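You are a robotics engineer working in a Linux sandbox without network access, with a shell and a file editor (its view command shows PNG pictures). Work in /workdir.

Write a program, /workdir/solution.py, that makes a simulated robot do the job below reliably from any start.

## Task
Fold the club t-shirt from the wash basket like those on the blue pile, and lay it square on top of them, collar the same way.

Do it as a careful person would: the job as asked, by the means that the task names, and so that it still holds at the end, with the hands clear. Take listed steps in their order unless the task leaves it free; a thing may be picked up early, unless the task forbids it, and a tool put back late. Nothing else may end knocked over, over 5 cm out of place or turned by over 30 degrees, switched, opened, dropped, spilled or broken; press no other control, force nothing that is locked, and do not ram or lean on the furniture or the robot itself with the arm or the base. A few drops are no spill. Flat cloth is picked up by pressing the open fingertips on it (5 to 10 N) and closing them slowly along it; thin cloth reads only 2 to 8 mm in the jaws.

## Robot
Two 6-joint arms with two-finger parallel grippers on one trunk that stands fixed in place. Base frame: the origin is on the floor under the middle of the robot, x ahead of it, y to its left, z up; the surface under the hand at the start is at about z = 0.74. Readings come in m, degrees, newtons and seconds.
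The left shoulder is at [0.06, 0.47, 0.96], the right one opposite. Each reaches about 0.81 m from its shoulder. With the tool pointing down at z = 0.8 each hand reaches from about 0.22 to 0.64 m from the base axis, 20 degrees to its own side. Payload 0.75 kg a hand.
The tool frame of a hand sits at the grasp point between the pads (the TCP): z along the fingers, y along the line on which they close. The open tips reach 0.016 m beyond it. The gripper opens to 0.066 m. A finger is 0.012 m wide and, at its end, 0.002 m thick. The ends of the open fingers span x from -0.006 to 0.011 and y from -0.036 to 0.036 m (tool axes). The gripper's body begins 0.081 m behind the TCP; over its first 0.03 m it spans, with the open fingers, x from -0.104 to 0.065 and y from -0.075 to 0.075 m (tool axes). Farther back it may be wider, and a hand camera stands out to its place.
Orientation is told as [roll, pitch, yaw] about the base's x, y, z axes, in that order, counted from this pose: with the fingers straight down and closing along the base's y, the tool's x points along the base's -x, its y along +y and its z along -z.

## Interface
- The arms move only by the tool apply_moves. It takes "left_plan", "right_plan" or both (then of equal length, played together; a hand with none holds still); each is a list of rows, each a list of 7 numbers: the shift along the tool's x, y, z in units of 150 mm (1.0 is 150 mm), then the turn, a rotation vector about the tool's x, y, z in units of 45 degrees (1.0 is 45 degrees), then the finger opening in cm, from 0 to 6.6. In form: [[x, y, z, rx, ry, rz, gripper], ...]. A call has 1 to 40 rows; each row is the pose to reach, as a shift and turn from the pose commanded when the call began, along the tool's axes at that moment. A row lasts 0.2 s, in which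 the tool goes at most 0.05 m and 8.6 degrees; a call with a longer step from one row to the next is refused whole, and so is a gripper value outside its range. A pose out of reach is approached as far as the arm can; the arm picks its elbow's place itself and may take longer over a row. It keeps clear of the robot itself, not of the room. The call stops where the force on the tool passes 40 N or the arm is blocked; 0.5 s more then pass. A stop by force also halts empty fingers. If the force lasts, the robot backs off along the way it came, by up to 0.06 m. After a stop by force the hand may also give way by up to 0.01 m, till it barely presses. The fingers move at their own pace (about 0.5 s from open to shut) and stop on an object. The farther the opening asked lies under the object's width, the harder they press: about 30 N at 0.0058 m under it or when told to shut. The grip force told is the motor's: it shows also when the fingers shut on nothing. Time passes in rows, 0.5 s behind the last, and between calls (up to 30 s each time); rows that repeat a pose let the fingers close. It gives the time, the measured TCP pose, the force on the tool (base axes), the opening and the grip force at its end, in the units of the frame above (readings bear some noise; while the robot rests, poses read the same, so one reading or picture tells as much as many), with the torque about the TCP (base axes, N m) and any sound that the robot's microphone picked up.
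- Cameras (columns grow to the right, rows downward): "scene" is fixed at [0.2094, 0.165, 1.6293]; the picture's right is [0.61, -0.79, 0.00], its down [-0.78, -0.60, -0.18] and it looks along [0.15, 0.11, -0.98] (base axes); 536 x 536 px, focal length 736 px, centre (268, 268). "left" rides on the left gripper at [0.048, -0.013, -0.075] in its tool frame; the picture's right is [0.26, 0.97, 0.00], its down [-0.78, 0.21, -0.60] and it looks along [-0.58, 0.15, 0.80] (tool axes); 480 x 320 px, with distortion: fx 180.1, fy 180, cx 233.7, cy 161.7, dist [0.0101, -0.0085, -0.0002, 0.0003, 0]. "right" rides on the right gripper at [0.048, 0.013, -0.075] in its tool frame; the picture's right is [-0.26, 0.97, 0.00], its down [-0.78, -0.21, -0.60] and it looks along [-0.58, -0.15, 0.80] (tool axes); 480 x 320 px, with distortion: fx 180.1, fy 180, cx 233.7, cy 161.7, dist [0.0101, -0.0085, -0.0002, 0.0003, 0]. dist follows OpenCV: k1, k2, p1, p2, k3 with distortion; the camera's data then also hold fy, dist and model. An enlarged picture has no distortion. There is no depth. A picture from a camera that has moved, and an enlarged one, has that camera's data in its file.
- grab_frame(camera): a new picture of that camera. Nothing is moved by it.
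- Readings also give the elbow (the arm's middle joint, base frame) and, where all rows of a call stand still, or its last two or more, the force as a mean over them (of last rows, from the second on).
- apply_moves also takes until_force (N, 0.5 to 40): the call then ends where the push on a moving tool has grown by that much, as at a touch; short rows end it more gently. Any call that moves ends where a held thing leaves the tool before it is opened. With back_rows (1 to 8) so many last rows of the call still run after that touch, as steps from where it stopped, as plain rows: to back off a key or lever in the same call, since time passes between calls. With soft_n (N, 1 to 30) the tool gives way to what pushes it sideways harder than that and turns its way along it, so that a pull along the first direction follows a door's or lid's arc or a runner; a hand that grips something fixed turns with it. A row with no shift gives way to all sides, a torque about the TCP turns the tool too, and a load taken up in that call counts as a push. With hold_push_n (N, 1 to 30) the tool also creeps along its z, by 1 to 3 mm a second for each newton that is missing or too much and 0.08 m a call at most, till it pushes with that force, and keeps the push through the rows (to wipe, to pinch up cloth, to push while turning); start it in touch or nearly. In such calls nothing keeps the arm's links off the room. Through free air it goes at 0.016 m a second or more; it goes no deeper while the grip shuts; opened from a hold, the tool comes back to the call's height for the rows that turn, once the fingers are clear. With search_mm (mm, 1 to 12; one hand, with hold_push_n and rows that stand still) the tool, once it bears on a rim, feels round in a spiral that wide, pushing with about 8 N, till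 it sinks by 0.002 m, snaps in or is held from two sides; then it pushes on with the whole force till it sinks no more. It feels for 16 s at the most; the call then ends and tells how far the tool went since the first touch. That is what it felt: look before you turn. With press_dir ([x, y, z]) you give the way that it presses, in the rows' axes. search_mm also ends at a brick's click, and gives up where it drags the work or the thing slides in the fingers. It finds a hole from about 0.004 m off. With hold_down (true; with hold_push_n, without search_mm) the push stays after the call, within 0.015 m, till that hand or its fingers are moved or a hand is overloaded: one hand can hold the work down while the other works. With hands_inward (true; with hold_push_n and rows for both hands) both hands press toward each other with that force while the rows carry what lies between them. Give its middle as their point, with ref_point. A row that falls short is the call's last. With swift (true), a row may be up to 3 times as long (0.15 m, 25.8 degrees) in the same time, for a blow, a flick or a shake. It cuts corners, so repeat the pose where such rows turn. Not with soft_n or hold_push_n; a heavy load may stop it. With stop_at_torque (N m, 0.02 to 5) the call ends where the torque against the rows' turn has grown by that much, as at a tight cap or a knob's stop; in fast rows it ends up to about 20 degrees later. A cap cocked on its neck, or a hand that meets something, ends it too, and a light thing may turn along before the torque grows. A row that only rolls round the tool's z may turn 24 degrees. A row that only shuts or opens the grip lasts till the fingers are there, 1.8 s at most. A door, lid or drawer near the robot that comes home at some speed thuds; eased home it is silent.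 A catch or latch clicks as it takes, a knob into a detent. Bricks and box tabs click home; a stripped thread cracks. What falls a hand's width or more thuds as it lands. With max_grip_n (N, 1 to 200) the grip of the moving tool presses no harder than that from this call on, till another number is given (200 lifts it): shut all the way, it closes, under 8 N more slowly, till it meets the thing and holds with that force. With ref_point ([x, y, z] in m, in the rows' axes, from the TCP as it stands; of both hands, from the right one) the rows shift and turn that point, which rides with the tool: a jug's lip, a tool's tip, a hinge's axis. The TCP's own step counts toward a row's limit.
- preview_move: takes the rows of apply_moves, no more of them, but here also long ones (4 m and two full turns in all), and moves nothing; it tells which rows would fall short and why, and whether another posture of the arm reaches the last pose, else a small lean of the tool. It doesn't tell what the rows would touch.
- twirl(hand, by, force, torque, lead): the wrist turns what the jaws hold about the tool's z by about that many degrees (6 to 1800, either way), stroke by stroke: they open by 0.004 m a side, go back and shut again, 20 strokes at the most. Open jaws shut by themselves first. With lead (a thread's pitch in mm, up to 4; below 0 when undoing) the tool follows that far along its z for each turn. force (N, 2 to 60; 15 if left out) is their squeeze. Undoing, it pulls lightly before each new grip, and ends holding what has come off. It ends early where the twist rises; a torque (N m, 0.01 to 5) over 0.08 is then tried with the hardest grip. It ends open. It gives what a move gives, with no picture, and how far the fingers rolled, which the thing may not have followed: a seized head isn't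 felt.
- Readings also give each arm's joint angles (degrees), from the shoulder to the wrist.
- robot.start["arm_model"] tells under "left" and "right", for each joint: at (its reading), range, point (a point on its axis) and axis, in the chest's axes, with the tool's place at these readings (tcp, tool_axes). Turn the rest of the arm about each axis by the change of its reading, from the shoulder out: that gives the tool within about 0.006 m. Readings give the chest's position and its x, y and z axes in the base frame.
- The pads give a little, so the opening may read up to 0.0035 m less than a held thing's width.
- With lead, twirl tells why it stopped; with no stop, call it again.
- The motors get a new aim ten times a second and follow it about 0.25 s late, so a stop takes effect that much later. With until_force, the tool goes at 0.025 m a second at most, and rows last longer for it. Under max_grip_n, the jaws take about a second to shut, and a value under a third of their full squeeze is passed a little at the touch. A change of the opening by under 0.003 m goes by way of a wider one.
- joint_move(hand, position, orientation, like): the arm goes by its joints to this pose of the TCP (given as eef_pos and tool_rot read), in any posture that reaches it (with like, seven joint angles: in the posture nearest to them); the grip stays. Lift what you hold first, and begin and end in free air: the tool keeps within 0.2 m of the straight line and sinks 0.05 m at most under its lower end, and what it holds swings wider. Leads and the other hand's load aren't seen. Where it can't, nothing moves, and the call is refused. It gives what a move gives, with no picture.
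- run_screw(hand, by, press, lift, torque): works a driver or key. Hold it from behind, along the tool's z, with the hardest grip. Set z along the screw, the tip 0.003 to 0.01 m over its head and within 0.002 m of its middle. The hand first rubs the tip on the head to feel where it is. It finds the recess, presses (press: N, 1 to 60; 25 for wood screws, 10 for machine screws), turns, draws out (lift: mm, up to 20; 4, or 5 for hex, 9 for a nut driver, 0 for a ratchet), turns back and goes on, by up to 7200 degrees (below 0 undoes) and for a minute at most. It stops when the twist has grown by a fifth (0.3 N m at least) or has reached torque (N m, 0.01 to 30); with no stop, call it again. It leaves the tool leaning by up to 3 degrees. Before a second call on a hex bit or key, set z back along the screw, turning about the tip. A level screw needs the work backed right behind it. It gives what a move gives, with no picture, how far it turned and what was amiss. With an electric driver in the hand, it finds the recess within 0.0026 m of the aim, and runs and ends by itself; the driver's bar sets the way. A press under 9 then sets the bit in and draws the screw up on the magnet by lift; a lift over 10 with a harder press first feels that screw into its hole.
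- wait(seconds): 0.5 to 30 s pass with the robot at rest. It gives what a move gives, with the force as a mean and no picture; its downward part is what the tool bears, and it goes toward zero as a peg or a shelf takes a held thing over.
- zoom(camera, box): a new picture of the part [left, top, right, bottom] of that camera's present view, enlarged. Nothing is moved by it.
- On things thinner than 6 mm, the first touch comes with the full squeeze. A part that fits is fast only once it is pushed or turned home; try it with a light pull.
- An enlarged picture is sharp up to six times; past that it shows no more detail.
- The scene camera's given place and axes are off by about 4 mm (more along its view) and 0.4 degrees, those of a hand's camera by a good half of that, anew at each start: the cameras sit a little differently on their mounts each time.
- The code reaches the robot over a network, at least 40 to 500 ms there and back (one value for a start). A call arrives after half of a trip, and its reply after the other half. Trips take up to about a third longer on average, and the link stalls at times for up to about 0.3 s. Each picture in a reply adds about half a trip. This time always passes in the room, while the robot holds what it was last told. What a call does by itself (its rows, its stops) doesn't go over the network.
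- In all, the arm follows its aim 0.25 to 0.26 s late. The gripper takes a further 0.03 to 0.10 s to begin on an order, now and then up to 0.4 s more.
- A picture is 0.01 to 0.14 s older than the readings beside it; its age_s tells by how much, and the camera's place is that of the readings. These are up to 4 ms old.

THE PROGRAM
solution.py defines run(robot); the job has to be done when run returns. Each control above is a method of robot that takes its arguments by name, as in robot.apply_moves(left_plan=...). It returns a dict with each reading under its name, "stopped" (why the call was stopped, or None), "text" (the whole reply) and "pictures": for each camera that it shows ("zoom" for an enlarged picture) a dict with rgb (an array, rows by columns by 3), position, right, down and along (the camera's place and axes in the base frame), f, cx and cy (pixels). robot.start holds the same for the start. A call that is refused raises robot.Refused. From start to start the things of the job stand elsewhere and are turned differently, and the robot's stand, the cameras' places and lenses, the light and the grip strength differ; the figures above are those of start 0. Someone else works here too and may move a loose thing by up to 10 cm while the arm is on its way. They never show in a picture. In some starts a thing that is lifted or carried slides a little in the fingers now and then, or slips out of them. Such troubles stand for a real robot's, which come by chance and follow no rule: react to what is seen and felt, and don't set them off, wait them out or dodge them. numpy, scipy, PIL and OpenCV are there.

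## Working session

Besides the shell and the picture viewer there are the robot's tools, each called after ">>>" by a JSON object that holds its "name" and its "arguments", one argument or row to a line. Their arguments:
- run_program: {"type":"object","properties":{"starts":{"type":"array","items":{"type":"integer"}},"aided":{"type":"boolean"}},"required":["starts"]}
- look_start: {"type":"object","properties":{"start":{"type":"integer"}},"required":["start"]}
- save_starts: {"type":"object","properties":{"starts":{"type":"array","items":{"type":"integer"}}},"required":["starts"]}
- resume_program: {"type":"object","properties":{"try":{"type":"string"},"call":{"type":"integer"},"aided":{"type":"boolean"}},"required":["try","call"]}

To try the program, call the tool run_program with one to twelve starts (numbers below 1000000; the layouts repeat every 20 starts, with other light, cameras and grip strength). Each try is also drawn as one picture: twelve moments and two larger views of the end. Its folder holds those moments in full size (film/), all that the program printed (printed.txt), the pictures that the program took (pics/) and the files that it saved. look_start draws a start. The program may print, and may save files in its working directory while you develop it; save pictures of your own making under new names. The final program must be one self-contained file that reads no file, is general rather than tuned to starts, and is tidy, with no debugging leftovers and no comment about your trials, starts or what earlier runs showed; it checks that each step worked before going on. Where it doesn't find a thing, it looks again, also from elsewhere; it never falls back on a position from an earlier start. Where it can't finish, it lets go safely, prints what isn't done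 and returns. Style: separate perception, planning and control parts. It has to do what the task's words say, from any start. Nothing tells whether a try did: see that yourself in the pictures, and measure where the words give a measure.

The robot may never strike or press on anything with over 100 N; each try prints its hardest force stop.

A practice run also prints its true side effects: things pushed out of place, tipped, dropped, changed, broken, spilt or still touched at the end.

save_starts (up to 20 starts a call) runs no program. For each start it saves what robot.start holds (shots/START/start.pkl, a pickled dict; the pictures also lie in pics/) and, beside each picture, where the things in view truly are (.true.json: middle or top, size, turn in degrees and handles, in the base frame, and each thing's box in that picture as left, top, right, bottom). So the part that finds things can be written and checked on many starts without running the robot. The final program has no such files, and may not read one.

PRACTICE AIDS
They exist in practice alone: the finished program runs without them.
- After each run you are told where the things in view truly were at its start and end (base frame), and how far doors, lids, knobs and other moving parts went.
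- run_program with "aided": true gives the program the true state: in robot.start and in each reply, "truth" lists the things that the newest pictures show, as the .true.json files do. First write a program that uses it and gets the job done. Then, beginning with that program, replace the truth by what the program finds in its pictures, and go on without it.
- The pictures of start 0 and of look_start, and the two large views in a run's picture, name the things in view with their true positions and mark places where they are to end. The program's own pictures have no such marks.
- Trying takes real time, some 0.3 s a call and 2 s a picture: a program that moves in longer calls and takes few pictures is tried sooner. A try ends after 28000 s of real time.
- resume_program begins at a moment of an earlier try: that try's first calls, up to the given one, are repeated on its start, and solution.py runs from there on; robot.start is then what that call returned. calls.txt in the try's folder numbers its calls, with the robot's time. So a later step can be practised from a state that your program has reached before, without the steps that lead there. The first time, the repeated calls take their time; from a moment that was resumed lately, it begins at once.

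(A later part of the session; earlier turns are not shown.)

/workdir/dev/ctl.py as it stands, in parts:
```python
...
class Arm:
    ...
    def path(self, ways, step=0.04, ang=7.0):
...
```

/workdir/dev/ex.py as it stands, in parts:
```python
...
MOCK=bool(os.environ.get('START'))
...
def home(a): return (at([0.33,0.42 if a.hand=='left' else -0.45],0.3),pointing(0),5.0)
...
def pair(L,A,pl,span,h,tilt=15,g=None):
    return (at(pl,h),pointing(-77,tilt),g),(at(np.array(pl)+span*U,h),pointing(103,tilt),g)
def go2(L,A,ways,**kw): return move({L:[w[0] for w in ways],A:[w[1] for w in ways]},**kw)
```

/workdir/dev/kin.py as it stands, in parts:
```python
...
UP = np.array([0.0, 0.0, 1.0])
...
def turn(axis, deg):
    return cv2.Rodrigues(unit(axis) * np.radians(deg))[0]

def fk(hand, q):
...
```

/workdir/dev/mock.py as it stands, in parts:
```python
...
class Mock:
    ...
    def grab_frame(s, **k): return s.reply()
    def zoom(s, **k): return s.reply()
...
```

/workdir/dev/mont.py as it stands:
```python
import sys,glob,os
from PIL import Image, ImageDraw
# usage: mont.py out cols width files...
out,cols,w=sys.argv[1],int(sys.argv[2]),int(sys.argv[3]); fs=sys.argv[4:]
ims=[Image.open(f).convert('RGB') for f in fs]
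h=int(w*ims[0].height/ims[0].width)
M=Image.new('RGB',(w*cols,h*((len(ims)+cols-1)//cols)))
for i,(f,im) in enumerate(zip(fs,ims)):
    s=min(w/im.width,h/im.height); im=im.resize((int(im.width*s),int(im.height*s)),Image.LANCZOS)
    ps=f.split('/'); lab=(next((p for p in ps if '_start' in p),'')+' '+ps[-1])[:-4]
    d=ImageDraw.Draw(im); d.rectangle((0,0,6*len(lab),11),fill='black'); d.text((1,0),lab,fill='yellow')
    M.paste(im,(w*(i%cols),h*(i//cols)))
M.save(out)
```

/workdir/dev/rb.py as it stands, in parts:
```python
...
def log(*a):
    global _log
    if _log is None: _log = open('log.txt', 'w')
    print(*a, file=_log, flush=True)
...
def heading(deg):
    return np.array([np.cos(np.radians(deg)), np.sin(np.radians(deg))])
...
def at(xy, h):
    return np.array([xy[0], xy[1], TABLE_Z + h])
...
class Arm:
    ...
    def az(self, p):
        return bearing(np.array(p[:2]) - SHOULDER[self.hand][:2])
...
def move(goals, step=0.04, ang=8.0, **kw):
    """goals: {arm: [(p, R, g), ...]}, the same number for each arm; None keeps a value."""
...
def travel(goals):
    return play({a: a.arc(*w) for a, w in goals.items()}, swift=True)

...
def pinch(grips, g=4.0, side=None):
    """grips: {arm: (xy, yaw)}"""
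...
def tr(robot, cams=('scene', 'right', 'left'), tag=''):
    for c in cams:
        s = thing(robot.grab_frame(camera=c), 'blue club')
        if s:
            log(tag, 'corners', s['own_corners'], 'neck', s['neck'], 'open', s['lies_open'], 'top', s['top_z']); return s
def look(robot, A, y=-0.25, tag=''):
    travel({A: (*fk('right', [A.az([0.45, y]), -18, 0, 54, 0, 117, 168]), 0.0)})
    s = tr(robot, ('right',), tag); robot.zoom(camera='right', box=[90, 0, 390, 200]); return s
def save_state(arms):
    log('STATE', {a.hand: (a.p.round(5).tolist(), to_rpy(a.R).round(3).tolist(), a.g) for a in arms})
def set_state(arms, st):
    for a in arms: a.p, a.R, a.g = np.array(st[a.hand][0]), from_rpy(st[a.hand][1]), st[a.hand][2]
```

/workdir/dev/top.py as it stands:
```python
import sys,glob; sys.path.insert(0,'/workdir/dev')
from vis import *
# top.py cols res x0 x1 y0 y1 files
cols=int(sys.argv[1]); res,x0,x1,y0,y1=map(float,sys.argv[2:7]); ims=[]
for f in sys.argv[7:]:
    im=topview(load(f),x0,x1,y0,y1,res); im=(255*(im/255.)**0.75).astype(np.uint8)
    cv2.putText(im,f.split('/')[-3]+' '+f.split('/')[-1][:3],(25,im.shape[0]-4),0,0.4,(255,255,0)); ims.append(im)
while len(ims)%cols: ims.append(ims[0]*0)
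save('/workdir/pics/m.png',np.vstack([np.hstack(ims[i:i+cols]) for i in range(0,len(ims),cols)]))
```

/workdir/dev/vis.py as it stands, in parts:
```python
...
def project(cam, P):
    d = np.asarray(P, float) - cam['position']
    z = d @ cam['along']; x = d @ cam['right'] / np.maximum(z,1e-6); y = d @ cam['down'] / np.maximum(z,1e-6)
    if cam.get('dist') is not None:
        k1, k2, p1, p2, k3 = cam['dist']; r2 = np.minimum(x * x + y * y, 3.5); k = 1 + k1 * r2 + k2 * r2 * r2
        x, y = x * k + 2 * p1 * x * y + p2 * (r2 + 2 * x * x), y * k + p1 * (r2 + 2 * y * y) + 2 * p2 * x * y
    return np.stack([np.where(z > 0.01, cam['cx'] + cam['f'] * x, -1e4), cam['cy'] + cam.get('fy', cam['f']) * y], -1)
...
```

>>> {"name": "run_program", "arguments": {
  "starts": [5,3,2,7,12,15],
  "aided": true
}}

```text
start 5: the program ran to its end; ended at 110 s after 45 calls; force stops 0; side effects: none; picture: runs/016_start5/film.png
truly, at the start (base frame, m): blue club t-shirt middle [0.411, 0.015, 0.776], its own corners (two of the hem, then the upper outer ends) [[0.379, -0.013, 0.746], [0.4, 0.042, 0.745], [0.397, 0.105, 0.745], [0.439, -0.039, 0.745]], the middle of its top edge [0.436, 0.074, 0.769], 20% lying open; wash basket middle [0.402, 0.018, 0.77], turned -101.0 degrees
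truly, at the end (base frame, m): blue club t-shirt middle [0.44, -0.183, 0.749], its own corners (two of the hem, then the upper outer ends) [[0.266, -0.013, 0.755], [0.47, -0.075, 0.746], [0.613, -0.214, 0.741], [0.465, -0.273, 0.758]], the middle of its top edge [0.467, -0.361, 0.742], 59% lying open

start 3: the program ran to its end; ended at 129 s after 56 calls; force stops 0; side effects: none; picture: runs/016_start3/film.png
truly, at the start (base frame, m): blue club t-shirt middle [0.437, -0.104, 0.776], its own corners (two of the hem, then the upper outer ends) [[0.399, -0.122, 0.746], [0.435, -0.075, 0.745], [0.45, -0.014, 0.745], [0.449, -0.165, 0.745]], the middle of its top edge [0.478, -0.055, 0.769], 20% lying open; wash basket middle [0.429, -0.099, 0.77], turned -117.0 degrees
truly, at the end (base frame, m): blue club t-shirt middle [0.442, -0.189, 0.747], its own corners (two of the hem, then the upper outer ends) [[0.282, -0.004, 0.751], [0.453, 0.033, 0.748], [0.608, -0.242, 0.741], [0.453, -0.296, 0.751]], the middle of its top edge [0.478, -0.375, 0.742], 71% lying open

start 2: the program ran to its end; ended at 110 s after 45 calls; force stops 0; side effects: none; picture: runs/016_start2/film.png
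truly, at the start (base frame, m): blue club t-shirt middle [0.466, -0.097, 0.776], its own corners (two of the hem, then the upper outer ends) [[0.449, -0.136, 0.746], [0.445, -0.078, 0.745], [0.414, -0.022, 0.745], [0.515, -0.134, 0.745]], the middle of its top edge [0.463, -0.033, 0.769], 20% lying open; wash basket middle [0.456, -0.098, 0.77], turned -75.0 degrees
truly, at the end (base frame, m): blue club t-shirt middle [0.427, -0.177, 0.752], its own corners (two of the hem, then the upper outer ends) [[0.252, 0.004, 0.745], [0.443, -0.132, 0.745], [0.48, -0.243, 0.741], [0.463, -0.254, 0.753]], the middle of its top edge [0.469, -0.328, 0.742], 43% lying open

start 7: the program ran to its end; ended at 153 s after 62 calls; force stops 0; side effects: none; picture: runs/016_start7/film.png
truly, at the start (base frame, m): blue club t-shirt middle [0.439, -0.087, 0.776], its own corners (two of the hem, then the upper outer ends) [[0.404, -0.111, 0.746], [0.431, -0.059, 0.745], [0.433, 0.005, 0.745], [0.462, -0.143, 0.745]], the middle of its top edge [0.469, -0.03, 0.769], 20% lying open; wash basket middle [0.43, -0.083, 0.77], turned -106.0 degrees
truly, at the end (base frame, m): blue club t-shirt middle [0.433, -0.207, 0.756], its own corners (two of the hem, then the upper outer ends) [[0.29, -0.018, 0.745], [0.47, -0.118, 0.752], [0.578, -0.194, 0.748], [0.427, -0.274, 0.796]], the middle of its top edge [0.492, -0.259, 0.742], 41% lying open

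start 12: the program ran to its end; ended at 133 s after 56 calls; force stops 0; side effects: none; picture: runs/016_start12/film.png
truly, at the start (base frame, m): blue club t-shirt middle [0.43, -0.129, 0.776], its own corners (two of the hem, then the upper outer ends) [[0.413, -0.168, 0.746], [0.409, -0.109, 0.745], [0.379, -0.053, 0.745], [0.48, -0.166, 0.745]], the middle of its top edge [0.428, -0.065, 0.769], 20% lying open; wash basket middle [0.421, -0.13, 0.77], turned -75.0 degrees
truly, at the end (base frame, m): blue club t-shirt middle [0.456, -0.203, 0.746], its own corners (two of the hem, then the upper outer ends) [[0.26, -0.029, 0.744], [0.527, 0.026, 0.758], [0.612, -0.286, 0.741], [0.457, -0.279, 0.751]], the middle of its top edge [0.468, -0.392, 0.742], 74% lying open

start 15: the program ran to its end; ended at 139 s after 62 calls; force stops 0; side effects: none; picture: runs/016_start15/film.png
truly, at the start (base frame, m): blue club t-shirt middle [0.472, -0.11, 0.776], its own corners (two of the hem, then the upper outer ends) [[0.437, -0.134, 0.746], [0.465, -0.082, 0.745], [0.47, -0.019, 0.745], [0.494, -0.168, 0.745]], the middle of its top edge [0.505, -0.055, 0.769], 19% lying open; wash basket middle [0.464, -0.106, 0.77], turned -108.0 degrees
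truly, at the end (base frame, m): blue club t-shirt middle [0.502, -0.065, 0.756], its own corners (two of the hem, then the upper outer ends) [[0.323, -0.03, 0.742], [0.415, -0.107, 0.751], [0.624, -0.149, 0.741], [0.586, 0.08, 0.741]], the middle of its top edge [0.584, -0.078, 0.742], 51% lying open
```

```bash
cd /workdir; for s in 5 3 2 7 12 15; do echo == $s; grep -h 'pick\|span\|stop\|reach\|leant' runs/016_start$s/log.txt | cut -c1-200 | head -8; done; python3 dev/mont.py pics/m.png 4 400 $(for s in 5 3 2 7 12 15; do ls runs/016_start$s/pics/*zoom.png | tail -4; done)
```

```text
== 5
pick 0 2
pick 2 0
span 0.3390088252824329
== 3
pick 0 2
41.6 r [ 0.453 -0.217  0.99 ] e[  -6   -1 -169] F[0 0 0] tilt 0 gap 0.0 t6 stopped in row 4 (right hand): the held thing left the tool; the commanded pose is now the measured one stopped in row 4 (rig
pick 0 2
pick 2 0
span 0.3584987230046835
== 2
pick 0 2
pick 2 0
span 0.3228344339434632
== 7
pick 0 2
pick 2 0
pick 0 2
span 0.236353981502229
== 12
pick 0 2
45.8 r [ 0.406 -0.303  0.99 ] e[  -3    0 -177] F[ 0  0 -1] tilt 0 gap 0.0 t8 stopped in row 4 (right hand): the held thing left the tool; the commanded pose is now the measured one stopped in row 4 (
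pick 0 2
pick 2 0
span 0.34956164435778814
== 15
pick 3 2
pick 2 3
pick 0 2
span 0.14089366064391282
```

View /workdir/pics/m.png

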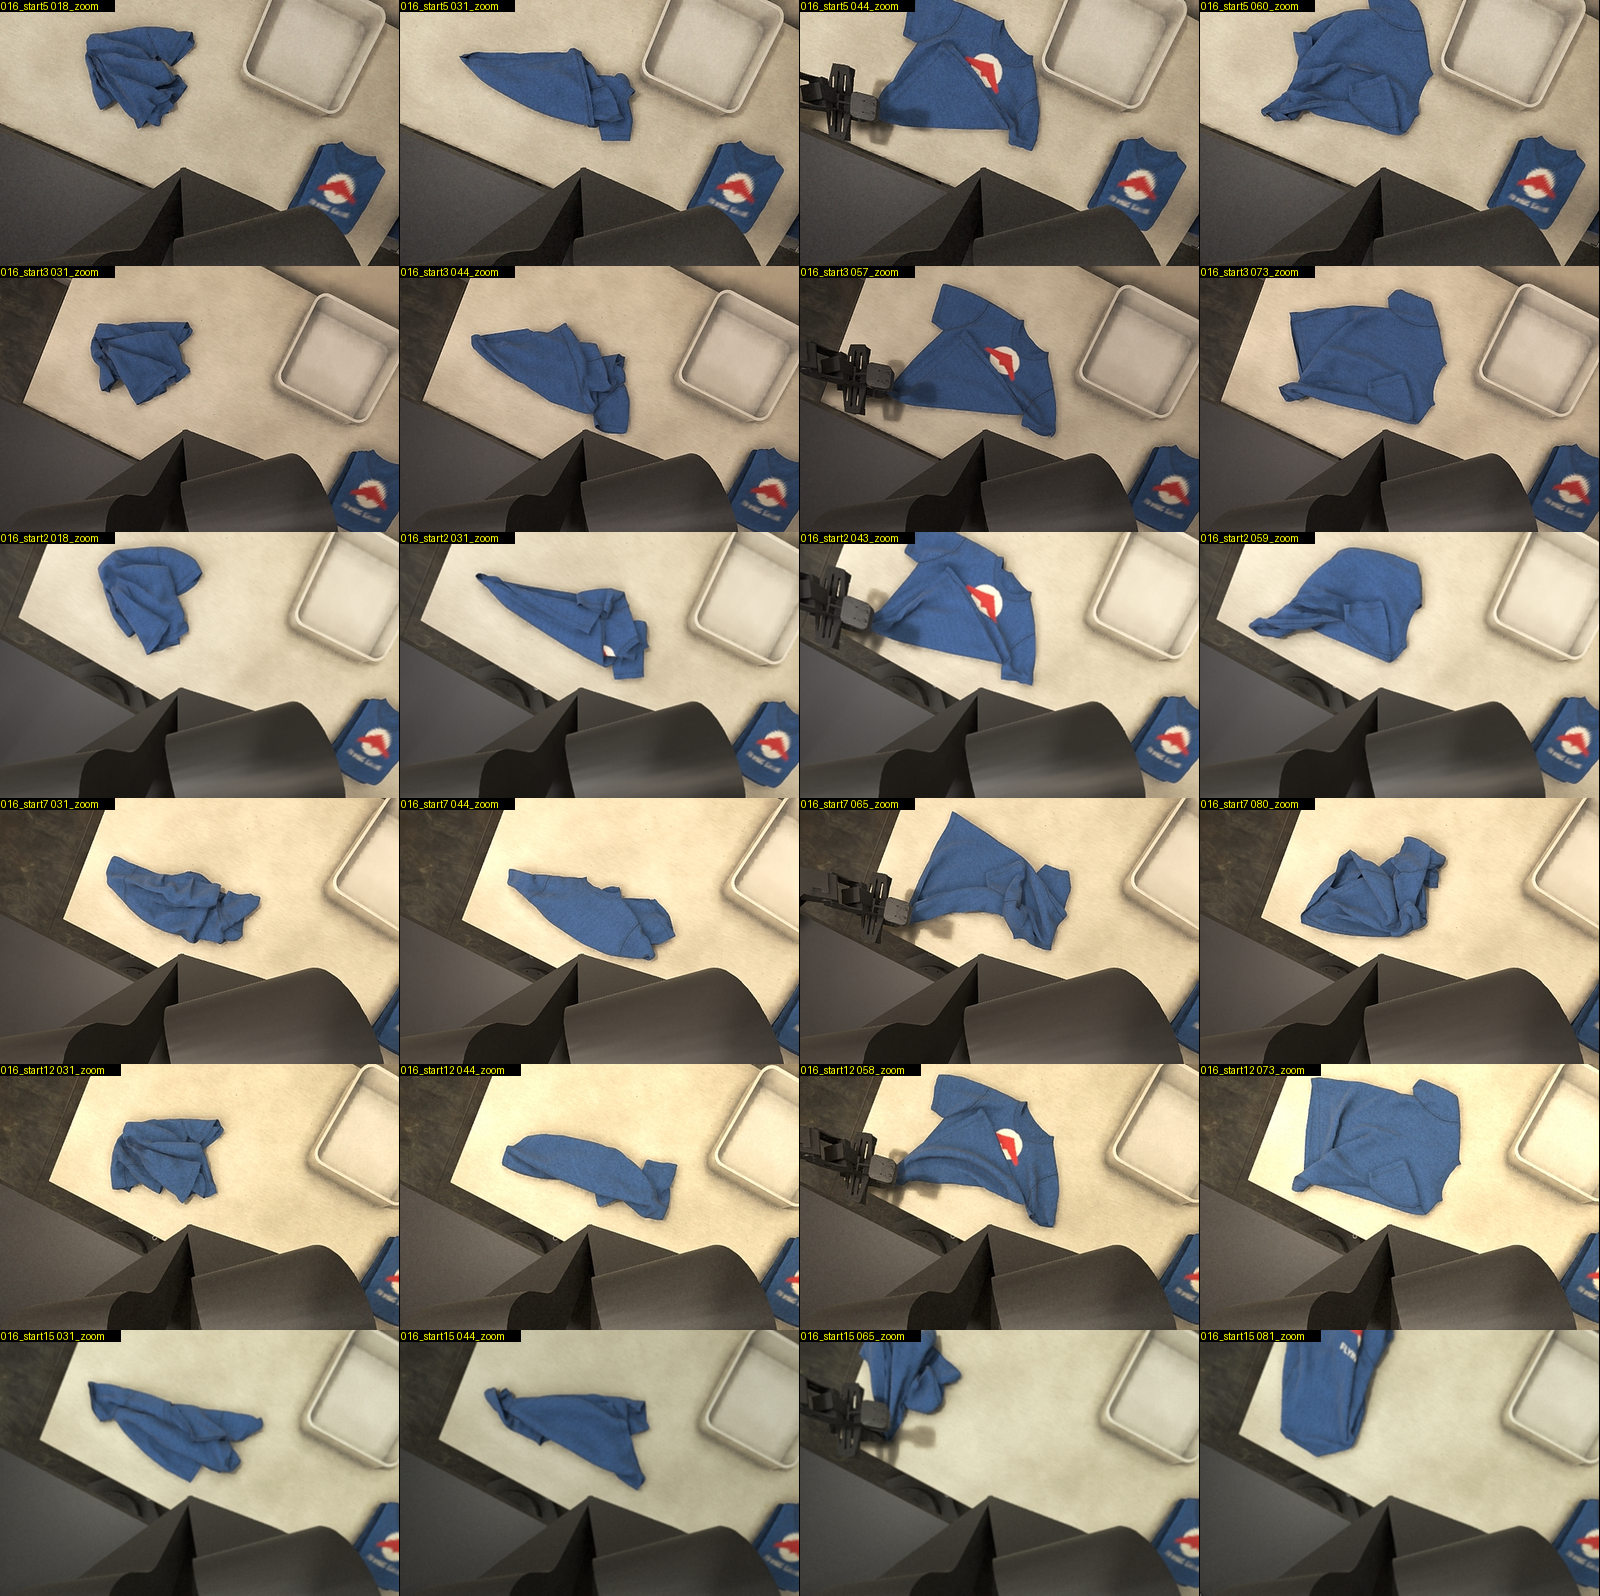

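```bash
cd /workdir
grep -h corners runs/016_start3/log.txt | tail -3;  grep -h corners runs/016_start12/log.txt | tail -3; grep STATE runs/016_start12/log.txt; tail -22 runs/016_start12/calls.txt | tr '\n' ';'; python3 dev/top.py 2 0.001 0.15 0.8 -0.55 0.15 runs/016_start3/pics/057_zoom.png runs/016_start12/pics/073_zoom.png
```

```text
 corners [[0.275, -0.012, 0.759], [0.494, -0.139, 0.75], [0.379, -0.482, 0.747], [0.599, -0.058, 0.745]] neck [0.573, -0.315, 0.743] open 0.68 top 0.776
 corners [[0.391, -0.001, 1.194], [0.408, -0.084, 0.993], [0.438, -0.305, 0.839], [0.501, -0.307, 1.097]] neck [0.485, -0.383, 1.083] open 0.16 top 1.216
 corners [[0.282, -0.004, 0.751], [0.453, 0.033, 0.748], [0.608, -0.242, 0.741], [0.453, -0.296, 0.751]] neck [0.478, -0.375, 0.742] open 0.71 top 0.775
 corners [[0.269, -0.012, 0.746], [0.546, -0.171, 0.758], [0.384, -0.465, 0.759], [0.572, -0.053, 0.741]] neck [0.583, -0.307, 0.742] open 0.61 top 0.779
 corners [[0.392, 0.002, 1.183], [0.421, -0.024, 0.937], [0.471, -0.356, 0.85], [0.495, -0.288, 1.095]] neck [0.503, -0.38, 1.098] open 0.16 top 1.214
 corners [[0.26, -0.029, 0.744], [0.527, 0.026, 0.758], [0.612, -0.286, 0.741], [0.457, -0.279, 0.751]] neck [0.468, -0.392, 0.742] open 0.74 top 0.769
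STATE {'left': ([0.39692, -0.00301, 1.22], [15.942, -41.394, -81.155], 0.0), 'right': ([0.47556, -0.34361, 1.22], [-10.732, -12.83, 102.79], 0.0)}
STATE {'left': ([0.33, 0.42, 1.04], [0.0, 0.0, 0.0], 5.0), 'right': ([0.26123, -0.35648, 1.32855], [6.047, 26.364, -137.155], 0.0)}
35 88.0 s apply_moves;36 89.4 s apply_moves;37 90.8 s apply_moves;38 91.8 s apply_moves;39 93.1 s apply_moves;40 99.3 s apply_moves;41 101.6 s apply_moves;42 105.2 s apply_moves;43 105.5 s grab_frame;44 106.0 s zoom;45 110.0 s apply_moves;46 111.5 s apply_moves;47 112.7 s apply_moves;48 114.6 s apply_moves;49 118.6 s apply_moves;50 118.9 s grab_frame;51 119.4 s grab_frame;52 125.8 s apply_moves;53 128.1 s apply_moves;54 131.7 s apply_moves;55 132.0 s grab_frame;56 132.5 s zoom;
```

View /workdir/pics/m.png

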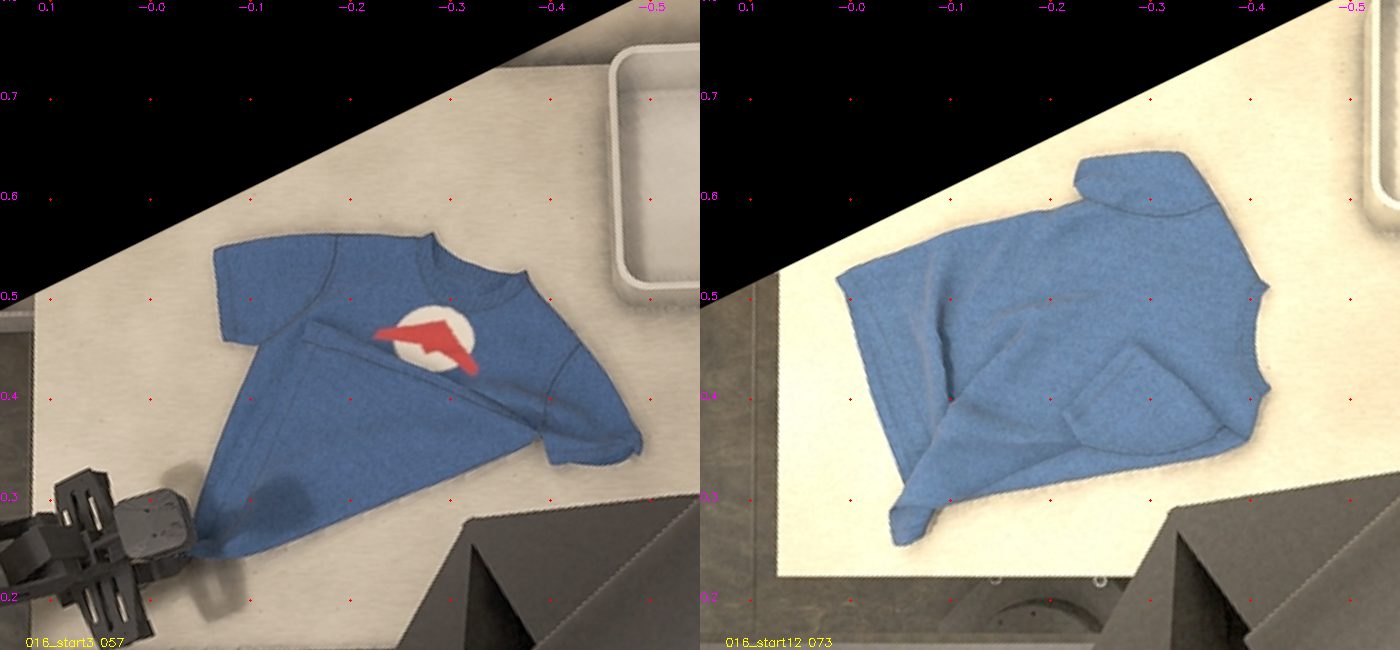

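```bash
cd /workdir && cat > solution.py <<'E'
import sys; sys.path.insert(0,'/workdir/dev')
from ex import *
def run(robot):
    A=Arm(robot,'right'); L=Arm(robot,'left')
    if MOCK: travel({L:home(L),A:home(A)})
    else: set_state([L,A],{'left': ([0.33, 0.42, 1.04], [0.0, 0.0, 0.0], 5.0), 'right': ([0.26123, -0.35648, 1.32855], [6.047, 26.364, -137.155], 0.0)})
    u,v=heading(-79),heading(11)
    pl=np.array([0.527,0.026])+0.02*u-0.02*v; pr=np.array([0.628,-0.305])
    pinch({L:(pl,-79),A:(pr,101)},3.0,{L:-80,A:100}); robot.grab_frame(camera='left'); robot.grab_frame(camera='right')
    ws=[]
    for t in (45,90,135,180):
        c,s=1-np.cos(np.radians(t)),np.sin(np.radians(t))
        ws.append(((at(pl-0.042*c*v,0.02+0.008*c/2+0.03*s),),(at(pr-0.09*c*v,0.02+0.012*c/2+0.07*s),)))
    go2(L,A,ws,step=0.025); robot.grab_frame(camera='scene')
    go2(L,A,[((None,None,4.0),)*2,((L.p+0.1*UP,),(A.p+0.1*UP,))])
    travel({L:home(L)}); look(robot,A)
    pl=np.array([0.275,-0.04])
    pinch({L:(pl,-79)},3.0,{L:-80})
    move({L:[(at(pl+0.02*v,0.05),),(at(pl+0.07*v,0.05),),(at(pl+0.09*v,0.028),),(None,None,4.0),(at(pl+0.1*v,0.12),)]},step=0.025)
    travel({L:home(L)}); look(robot,A); save_state([L,A])
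E
python3 -W ignore dev/mock.py 12
```

```text
12 ok 37
```

>>> {"name": "resume_program", "arguments": {
  "try": "016_start12",
  "call": 56,
  "aided": true
}}

```text
start 12: the program ran to its end; ended at 174 s after 23 calls; force stops 0; side effects: none; picture: runs/017_start12/film.png
truly, at the start (base frame, m): blue club t-shirt middle [0.43, -0.129, 0.776], its own corners (two of the hem, then the upper outer ends) [[0.413, -0.168, 0.746], [0.409, -0.109, 0.745], [0.379, -0.053, 0.745], [0.48, -0.166, 0.745]], the middle of its top edge [0.428, -0.065, 0.769], 20% lying open; wash basket middle [0.421, -0.13, 0.77], turned -75.0 degrees
truly, at the end (base frame, m): blue club t-shirt middle [0.431, -0.208, 0.749], its own corners (two of the hem, then the upper outer ends) [[0.306, -0.005, 0.746], [0.471, 0.007, 0.751], [0.519, -0.316, 0.754], [0.47, -0.275, 0.745]], the middle of its top edge [0.484, -0.392, 0.742], 49% lying open
```

```bash
cd /workdir; d=$(ls -d runs/017*); cut -c1-170 $d/log.txt; python3 dev/mont.py pics/m.png 3 480 $(ls $d/pics/*.png | grep -v 'right' ) $(ls $d/pics/*right.png | head -1)
```

```text
136.2 l [0.511 0.003 0.844] e[-10  -3 -12] F[-3  3  1] tilt 26 gap 29.9 t3 
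136.2 r [ 0.628 -0.305  0.844] e[-5  0 -8] F[-3 -1  0] tilt 10 gap 29.9 t3 
137.6 l [0.511 0.003 0.784] e[-8 -3 -8] F[1 0 1] tilt 26 gap 29.9 t2 
137.6 r [ 0.628 -0.305  0.784] e[-3 -1 -4] F[0 0 1] tilt 10 gap 29.9 t2 
139.1 l [0.519 0.005 0.764] e[-11  -3  -6] F[-4  3  4] tilt 26 gap 29.9 t6 
139.1 r [ 0.631 -0.304  0.759] e[-2  2  0] F[-4 -1  7] tilt 10 gap 29.8 t6 
140.2 l [0.519 0.005 0.761] e[-10  -4  -3] F[-5  3  6] tilt 26 gap 29.9 t6 
146.0 l [0.519 0.005 0.761] e[-9 -4 -3] F[-3  2  5] tilt 26 gap 3.7 t27 
146.0 r [ 0.631 -0.304  0.759] e[0 1 0] F[-1 -1  6] tilt 10 gap 2.7 t27 
150.2 l [ 0.429 -0.013  0.768] e[  0   4 -10] F[ 3 -1  4] tilt 26 gap 3.6 t18 
150.2 r [ 0.451 -0.339  0.772] e[ 2 -1 -2] F[0 0 1] tilt 10 gap 2.6 t18 
152.8 l [ 0.429 -0.013  0.868] e[ -9   3 -30] F[ 0  0 -1] tilt 26 gap 39.6 t12 
152.8 r [ 0.451 -0.339  0.872] e[ -6  -1 -16] F[ 0  0 -1] tilt 10 gap 39.6 t12 
155.1 l [0.33 0.42 1.04] e[ 0 -8 -4] F[2 0 0] tilt 0 gap 49.6 t2 
158.6 r [ 0.261 -0.356  1.329] e[ -2   0 -10] F[ 0  1 -2] tilt 27 gap 0.0 t2 
 corners [[0.258, -0.03, 0.744], [0.469, 0.007, 0.751], [0.519, -0.316, 0.754], [0.47, -0.275, 0.745]] neck [0.484, -0.393, 0.742] open 0.51 top 0.784
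162.1 l [ 0.275 -0.04   0.843] e[-13   6  -5] F[-2  3  0] tilt 0 gap 29.6 t2 
163.5 l [ 0.275 -0.04   0.783] e[-9 -1 -3] F[0 0 0] tilt 0 gap 29.6 t1 
164.8 l [ 0.284 -0.039  0.758] e[-12  -1  -1] F[-2  4  7] tilt 0 gap 29.4 t4 
166.1 l [ 0.284 -0.039  0.758] e[-8  0 -1] F[-2  4  7] tilt 0 gap 3.1 t7 
169.6 l [ 0.373 -0.021  0.86 ] e[-13   3 -31] F[ 0  1 -1] tilt 0 gap 40.1 t17 
171.8 l [0.33 0.42 1.04] e[ 1 -3 -5] F[1 0 2] tilt 0 gap 50.2 t3 
172.9 r [ 0.261 -0.356  1.329] e[-4  0 -8] F[-1  0 -1] tilt 27 gap 0.0 t1 
 corners [[0.306, -0.005, 0.746], [0.471, 0.007, 0.751], [0.519, -0.316, 0.754], [0.47, -0.275, 0.745]] neck [0.484, -0.392, 0.742] open 0.49 top 0.784
STATE {'left': ([0.33, 0.42, 1.04], [0.0, 0.0, 0.0], 5.0), 'right': ([0.26123, -0.35648, 1.32855], [6.047, 26.364, -137.155], 0.0)}
```

View /workdir/pics/m.png

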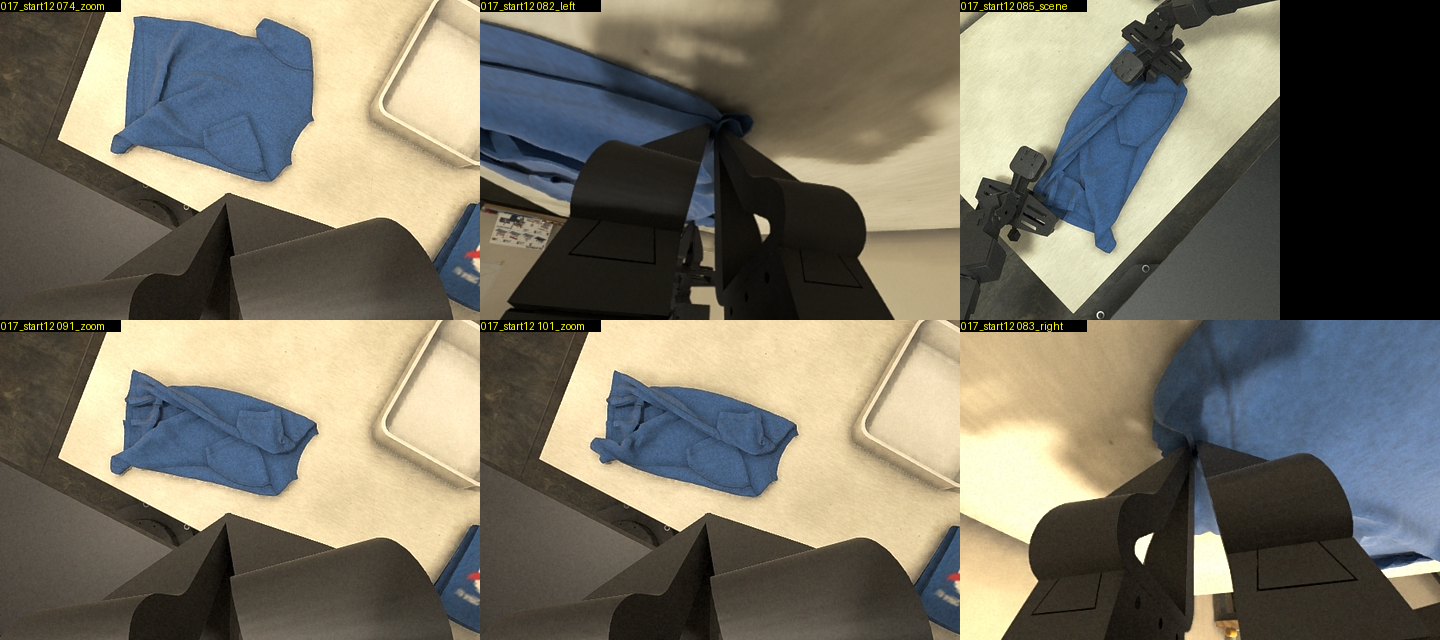

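```bash
cd /workdir && cat > solution.py <<'E'
import sys; sys.path.insert(0,'/workdir/dev')
from ex import *
from vis import project
def zoom_at(robot,cam,p,size):
    c=robot.grab_frame(camera=cam)['pictures'][cam]; u,v=project(c,np.array(p)); r=size/2*c['f']/np.linalg.norm(np.array(p)-c['position'])
    return robot.zoom(camera=cam,box=[int(u-r),int(v-r),int(u+r),int(v+r)])
def run(robot):
    A=Arm(robot,'right'); L=Arm(robot,'left')
    if MOCK: travel({L:home(L),A:home(A)})
    else: set_state([L,A],{'left': ([0.33, 0.42, 1.04], [0.0, 0.0, 0.0], 5.0), 'right': ([0.26123, -0.35648, 1.32855], [6.047, 26.364, -137.155], 0.0)})
    zoom_at(robot,'scene',[0.29,-0.05,0.745],0.16)
    u,v=heading(-79),heading(11)
    pl=np.array([0.527,0.026])+0.02*u-0.004*v; pr=np.array([0.575,-0.345])
    pinch({L:(pl,-79),A:(pr,101)},3.6,{L:-80,A:100}); robot.zoom(camera='left',box=[150,60,300,160])
    sp=np.linalg.norm((L.p-A.p)[:2])+0.015; o=np.array([0.28,-0.03])
    go2(L,A,[pair(L,A,o+0.15*V,sp,0.25),pair(L,A,o+0.05*V,sp,0.46)]); robot.grab_frame(camera='left')
    go2(L,A,[pair(L,A,o-0.04*V,sp,0.38),pair(L,A,o+0.29*V,sp,0.03),pair(L,A,o+0.29*V,sp,0.03,g=5.0),pair(L,A,o+0.29*V-0.03*U,sp+0.06,0.15)])
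    travel({L:home(L)}); look(robot,A); save_state([L,A]); robot.grab_frame(camera='scene')
E
python3 -W ignore dev/mock.py 12
```

```text
12 ok 24
```

>>> {"name": "resume_program", "arguments": {
  "try": "016_start12",
  "call": 56,
  "aided": true
}}

```text
start 12: the program ran to its end; ended at 163 s after 15 calls; force stops 0; side effects: none; picture: runs/018_start12/film.png
truly, at the start (base frame, m): blue club t-shirt middle [0.43, -0.129, 0.776], its own corners (two of the hem, then the upper outer ends) [[0.413, -0.168, 0.746], [0.409, -0.109, 0.745], [0.379, -0.053, 0.745], [0.48, -0.166, 0.745]], the middle of its top edge [0.428, -0.065, 0.769], 20% lying open; wash basket middle [0.421, -0.13, 0.77], turned -75.0 degrees
truly, at the end (base frame, m): blue club t-shirt middle [0.476, -0.217, 0.744], its own corners (two of the hem, then the upper outer ends) [[0.259, -0.055, 0.742], [0.56, 0.048, 0.745], [0.535, -0.282, 0.741], [0.301, -0.397, 0.747]], the middle of its top edge [0.56, -0.396, 0.742], 86% lying open
```

```bash
cd /workdir; d=$(ls -d runs/018*); cut -c1-170 $d/log.txt | tail -14; python3 dev/mont.py pics/m.png 3 520 $(ls $d/pics/*.png | grep -v 'right' | tail -n +2)
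```

```text
138.6 l [0.527 0.006 0.784] e[-9 -3 -7] F[ 1 -1  0] tilt 30 gap 36.0 t2 
138.6 r [ 0.575 -0.345  0.783] e[-4  1 -4] F[0 0 1] tilt 0 gap 36.0 t2 
140.0 l [0.536 0.009 0.763] e[-11  -3  -7] F[-4  4  4] tilt 30 gap 36.2 t5 
140.0 r [ 0.579 -0.346  0.759] e[-4  2 -1] F[-3  0  8] tilt 0 gap 36.2 t5 
145.8 l [0.536 0.009 0.763] e[-10  -4  -6] F[-3  1  5] tilt 30 gap 5.4 t34 
145.8 r [ 0.579 -0.346  0.759] e[-1  2 -1] F[-1  1  6] tilt 0 gap 3.4 t34 
149.7 l [ 0.329 -0.019  1.2  ] e[ -2  -7 -25] F[-1  0 -2] tilt 35 gap 4.8 t26 
149.7 r [ 0.413 -0.382  1.2  ] e[  2   2 -14] F[0 0 0] tilt 15 gap 3.2 t26 
156.1 l [0.556 0.064 0.89 ] e[-13  -1 -32] F[ 0  1 -1] tilt 17 gap 50.0 t32 
156.1 r [ 0.653 -0.357  0.89 ] e[ -5   1 -28] F[ 1  0 -1] tilt 13 gap 50.0 t32 
158.1 l [0.33 0.42 1.04] e[ -3 -10  -8] F[1 0 0] tilt 0 gap 50.0 t2 
161.5 r [ 0.261 -0.356  1.329] e[ 1 -3 -1] F[ 0 -1  2] tilt 27 gap 0.0 t2 
 corners [[0.259, -0.055, 0.742], [0.56, 0.048, 0.745], [0.535, -0.282, 0.741], [0.301, -0.397, 0.747]] neck [0.56, -0.396, 0.742] open 0.86 top 0.76
STATE {'left': ([0.33, 0.42, 1.04], [0.0, 0.0, 0.0], 5.0), 'right': ([0.26123, -0.35648, 1.32855], [6.047, 26.364, -137.155], 0.0)}
```

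View /workdir/pics/m.png

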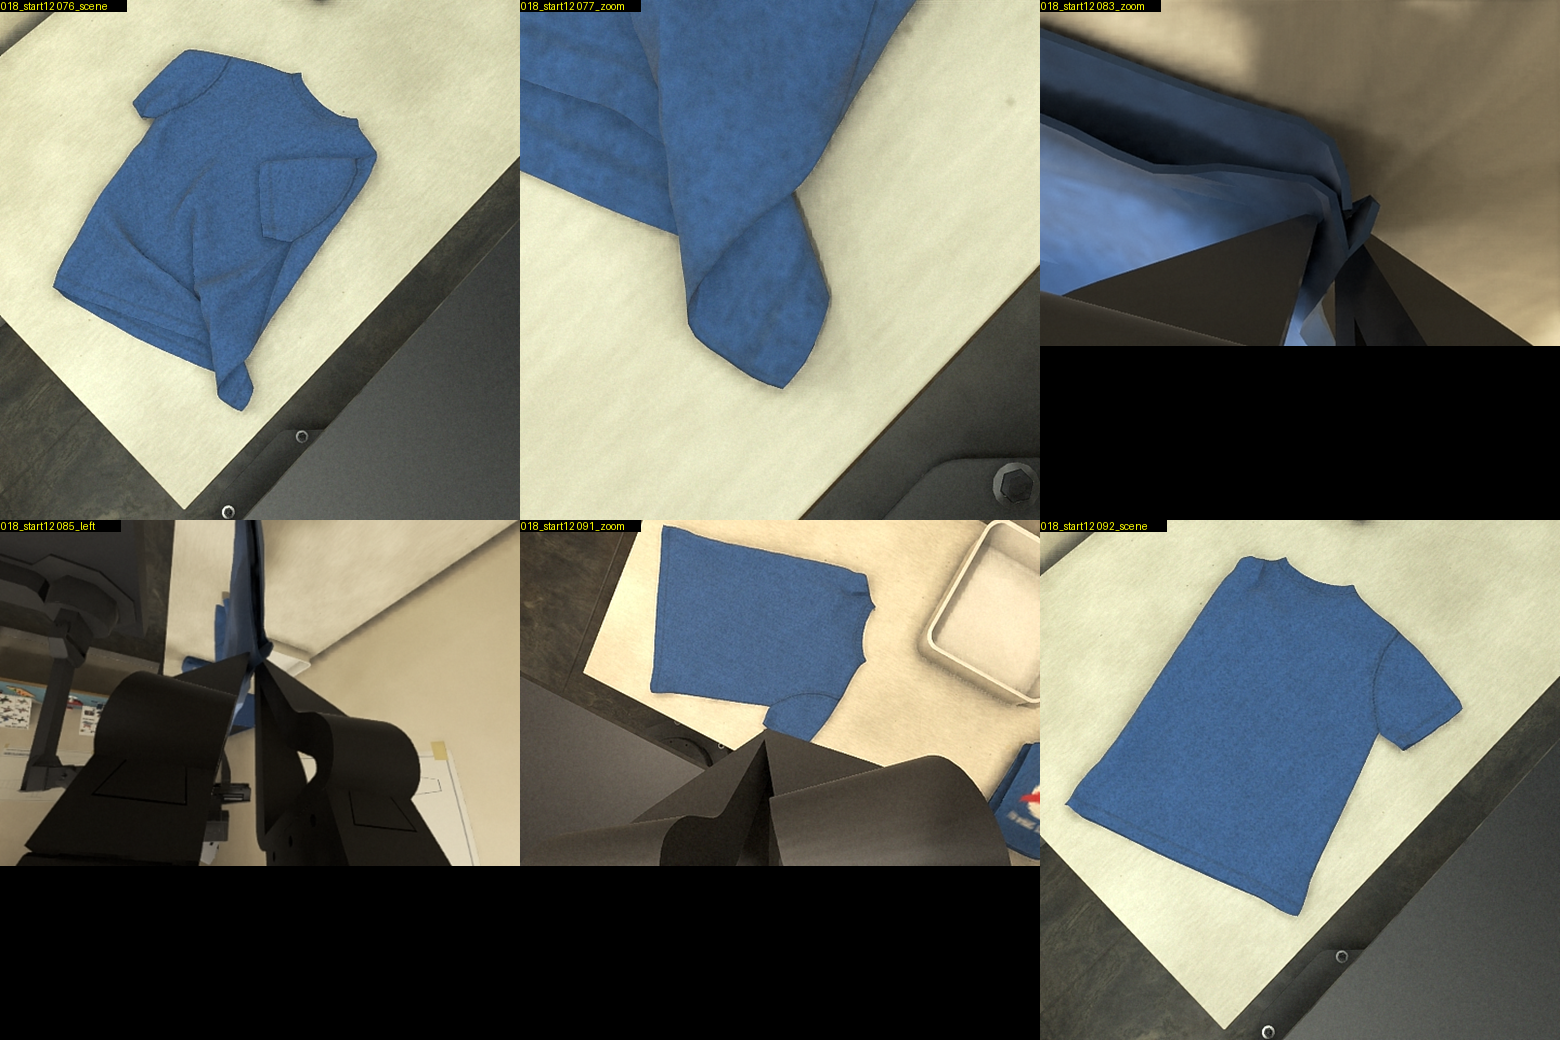

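```bash
cd /workdir && cat >> dev/ex.py <<'E'
from vis import project
def zoom_at(robot,cam,p,size):
    c=robot.grab_frame(camera=cam)['pictures'][cam]; u,v=project(c,np.array(p)); r=size/2*c['f']/np.linalg.norm(np.array(p)-c['position'])
    return robot.zoom(camera=cam,box=[int(u-r),int(v-r),int(u+r),int(v+r)])
def resumed(robot):
    A=Arm(robot,'right'); L=Arm(robot,'left')
    if MOCK: travel({L:home(L),A:home(A)}); look(robot,A)
    else: set_state([L,A],{'left': ([0.33, 0.42, 1.04], [0.0, 0.0, 0.0], 5.0), 'right': ([0.26123, -0.35648, 1.32855], [6.047, 26.364, -137.155], 0.0)})
    return L,A
def finish(robot,L,A):
    travel({L:home(L),A:(*fk('right', [A.az([0.45, -0.25]), -18, 0, 54, 0, 117, 168]), 0.0)}); return tr(robot,('scene','right'))
def v3(v): return np.array([v[0],v[1],0.0])
E
cat > solution.py <<'E'
import sys; sys.path.insert(0,'/workdir/dev')
from ex import *
def run(robot):
    L,A=resumed(robot)
    u,v=heading(-69),heading(21)
    pl=np.array([0.259,-0.055])+0.018*u+0.010*v; pr=np.array([0.301,-0.397])+0.012*v-0.012*u
    pinch({L:(pl,-69),A:(pr,111)},3.6,{L:-80,A:100}); robot.zoom(camera='left',box=[150,60,300,160]); robot.zoom(camera='right',box=[150,60,300,160])
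    ws=[]; RL,RA=L.R,A.R
    for t in (30,60,90,120,150,180):
        c,s=(1-np.cos(np.radians(t)))/2,np.sin(np.radians(t)); T=turn(v3(u),-30*t/180)
        ws.append(((at(pl+0.135*c*v,0.02+0.012*c+0.055*s),T@RL),(at(pr+0.27*c*v,0.02+0.012*c+0.10*s),T@RA)))
    go2(L,A,ws,step=0.03); robot.grab_frame(camera='left')
    go2(L,A,[((None,None,3.0),)*2,((L.p+0.1*UP+0.03*v3(v),),(A.p+0.1*UP+0.03*v3(v),))])
    finish(robot,L,A)
E
python3 -W ignore dev/mock.py 12; cat > dev/show.sh <<'E'
#!/bin/bash
# show.sh [loglines] [cols] [width]: last run's log tail and pictures
cd /workdir; d=$(ls -d runs/* | tail -1); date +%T; cut -c1-170 $d/log.txt | tail -${1:-12}
python3 dev/mont.py pics/m.png ${2:-3} ${3:-420} $(ls $d/pics/*.png | tail -n +2)
E
chmod +x dev/show.sh
```

```text
12 ok 23
```

>>> {"name": "resume_program", "arguments": {
  "try": "018_start12",
  "call": 71,
  "aided": true
}}

```text
start 12: the program ran to its end; ended at 191 s after 11 calls; force stops 0; side effects: none; picture: runs/019_start12/film.png
truly, at the start (base frame, m): blue club t-shirt middle [0.43, -0.129, 0.776], its own corners (two of the hem, then the upper outer ends) [[0.413, -0.168, 0.746], [0.409, -0.109, 0.745], [0.379, -0.053, 0.745], [0.48, -0.166, 0.745]], the middle of its top edge [0.428, -0.065, 0.769], 20% lying open; wash basket middle [0.421, -0.13, 0.77], turned -75.0 degrees
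truly, at the end (base frame, m): blue club t-shirt middle [0.499, -0.205, 0.746], its own corners (two of the hem, then the upper outer ends) [[0.393, -0.006, 0.752], [0.551, 0.048, 0.745], [0.527, -0.281, 0.741], [0.567, -0.288, 0.771]], the middle of its top edge [0.549, -0.396, 0.742], 61% lying open
```

```bash
/workdir/dev/show.sh 14 4 400
```

```text
22:53:44
166.3 r [ 0.308 -0.381  0.843] e[0 1 0] F[0 1 0] tilt 0 gap 36.0 t3 
167.7 l [ 0.275 -0.068  0.783] e[-7 -1 -7] F[ 1 -1  0] tilt 0 gap 35.9 t1 
167.7 r [ 0.308 -0.381  0.783] e[ 0  0 -1] F[0 1 1] tilt 0 gap 36.0 t1 
169.1 l [ 0.282 -0.067  0.762] e[-11   0  -4] F[-2  5  5] tilt 0 gap 35.7 t5 
169.1 r [ 0.308 -0.382  0.756] e[0 0 1] F[-4 -3 23] tilt 0 gap 36.6 t5 
174.9 l [ 0.282 -0.067  0.762] e[-7 -1 -5] F[ 1 -1  7] tilt 0 gap 2.4 t41 
174.9 r [ 0.308 -0.382  0.756] e[4 2 1] F[-2 -1 17] tilt 0 gap 3.7 t41 
180.1 l [ 0.401 -0.02   0.772] e[-9 -2 -7] F[-1  1  1] tilt 19 gap 2.4 t25 
180.1 r [ 0.56  -0.285  0.772] e[-1 -1 -6] F[2 1 0] tilt 17 gap 3.2 t25 
187.1 l [ 0.429 -0.009  0.872] e[-10   0 -30] F[ 0 -1 -2] tilt 17 gap 30.4 t34 
187.1 r [ 0.588 -0.274  0.872] e[ -3  -1 -24] F[ 2  0 -1] tilt 7 gap 30.3 t34 
190.6 l [0.33 0.42 1.04] e[ 3 -5 -6] F[ 2 -1  1] tilt 0 gap 50.3 t3 
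190.6 r [ 0.261 -0.356  1.329] e[-1  1 -5] F[ 1 -1  2] tilt 27 gap 0.0 t3 
 corners [[0.393, -0.006, 0.752], [0.551, 0.048, 0.745], [0.527, -0.281, 0.741], [0.567, -0.288, 0.771]] neck [0.549, -0.396, 0.742] open 0.61 top 0.772
```

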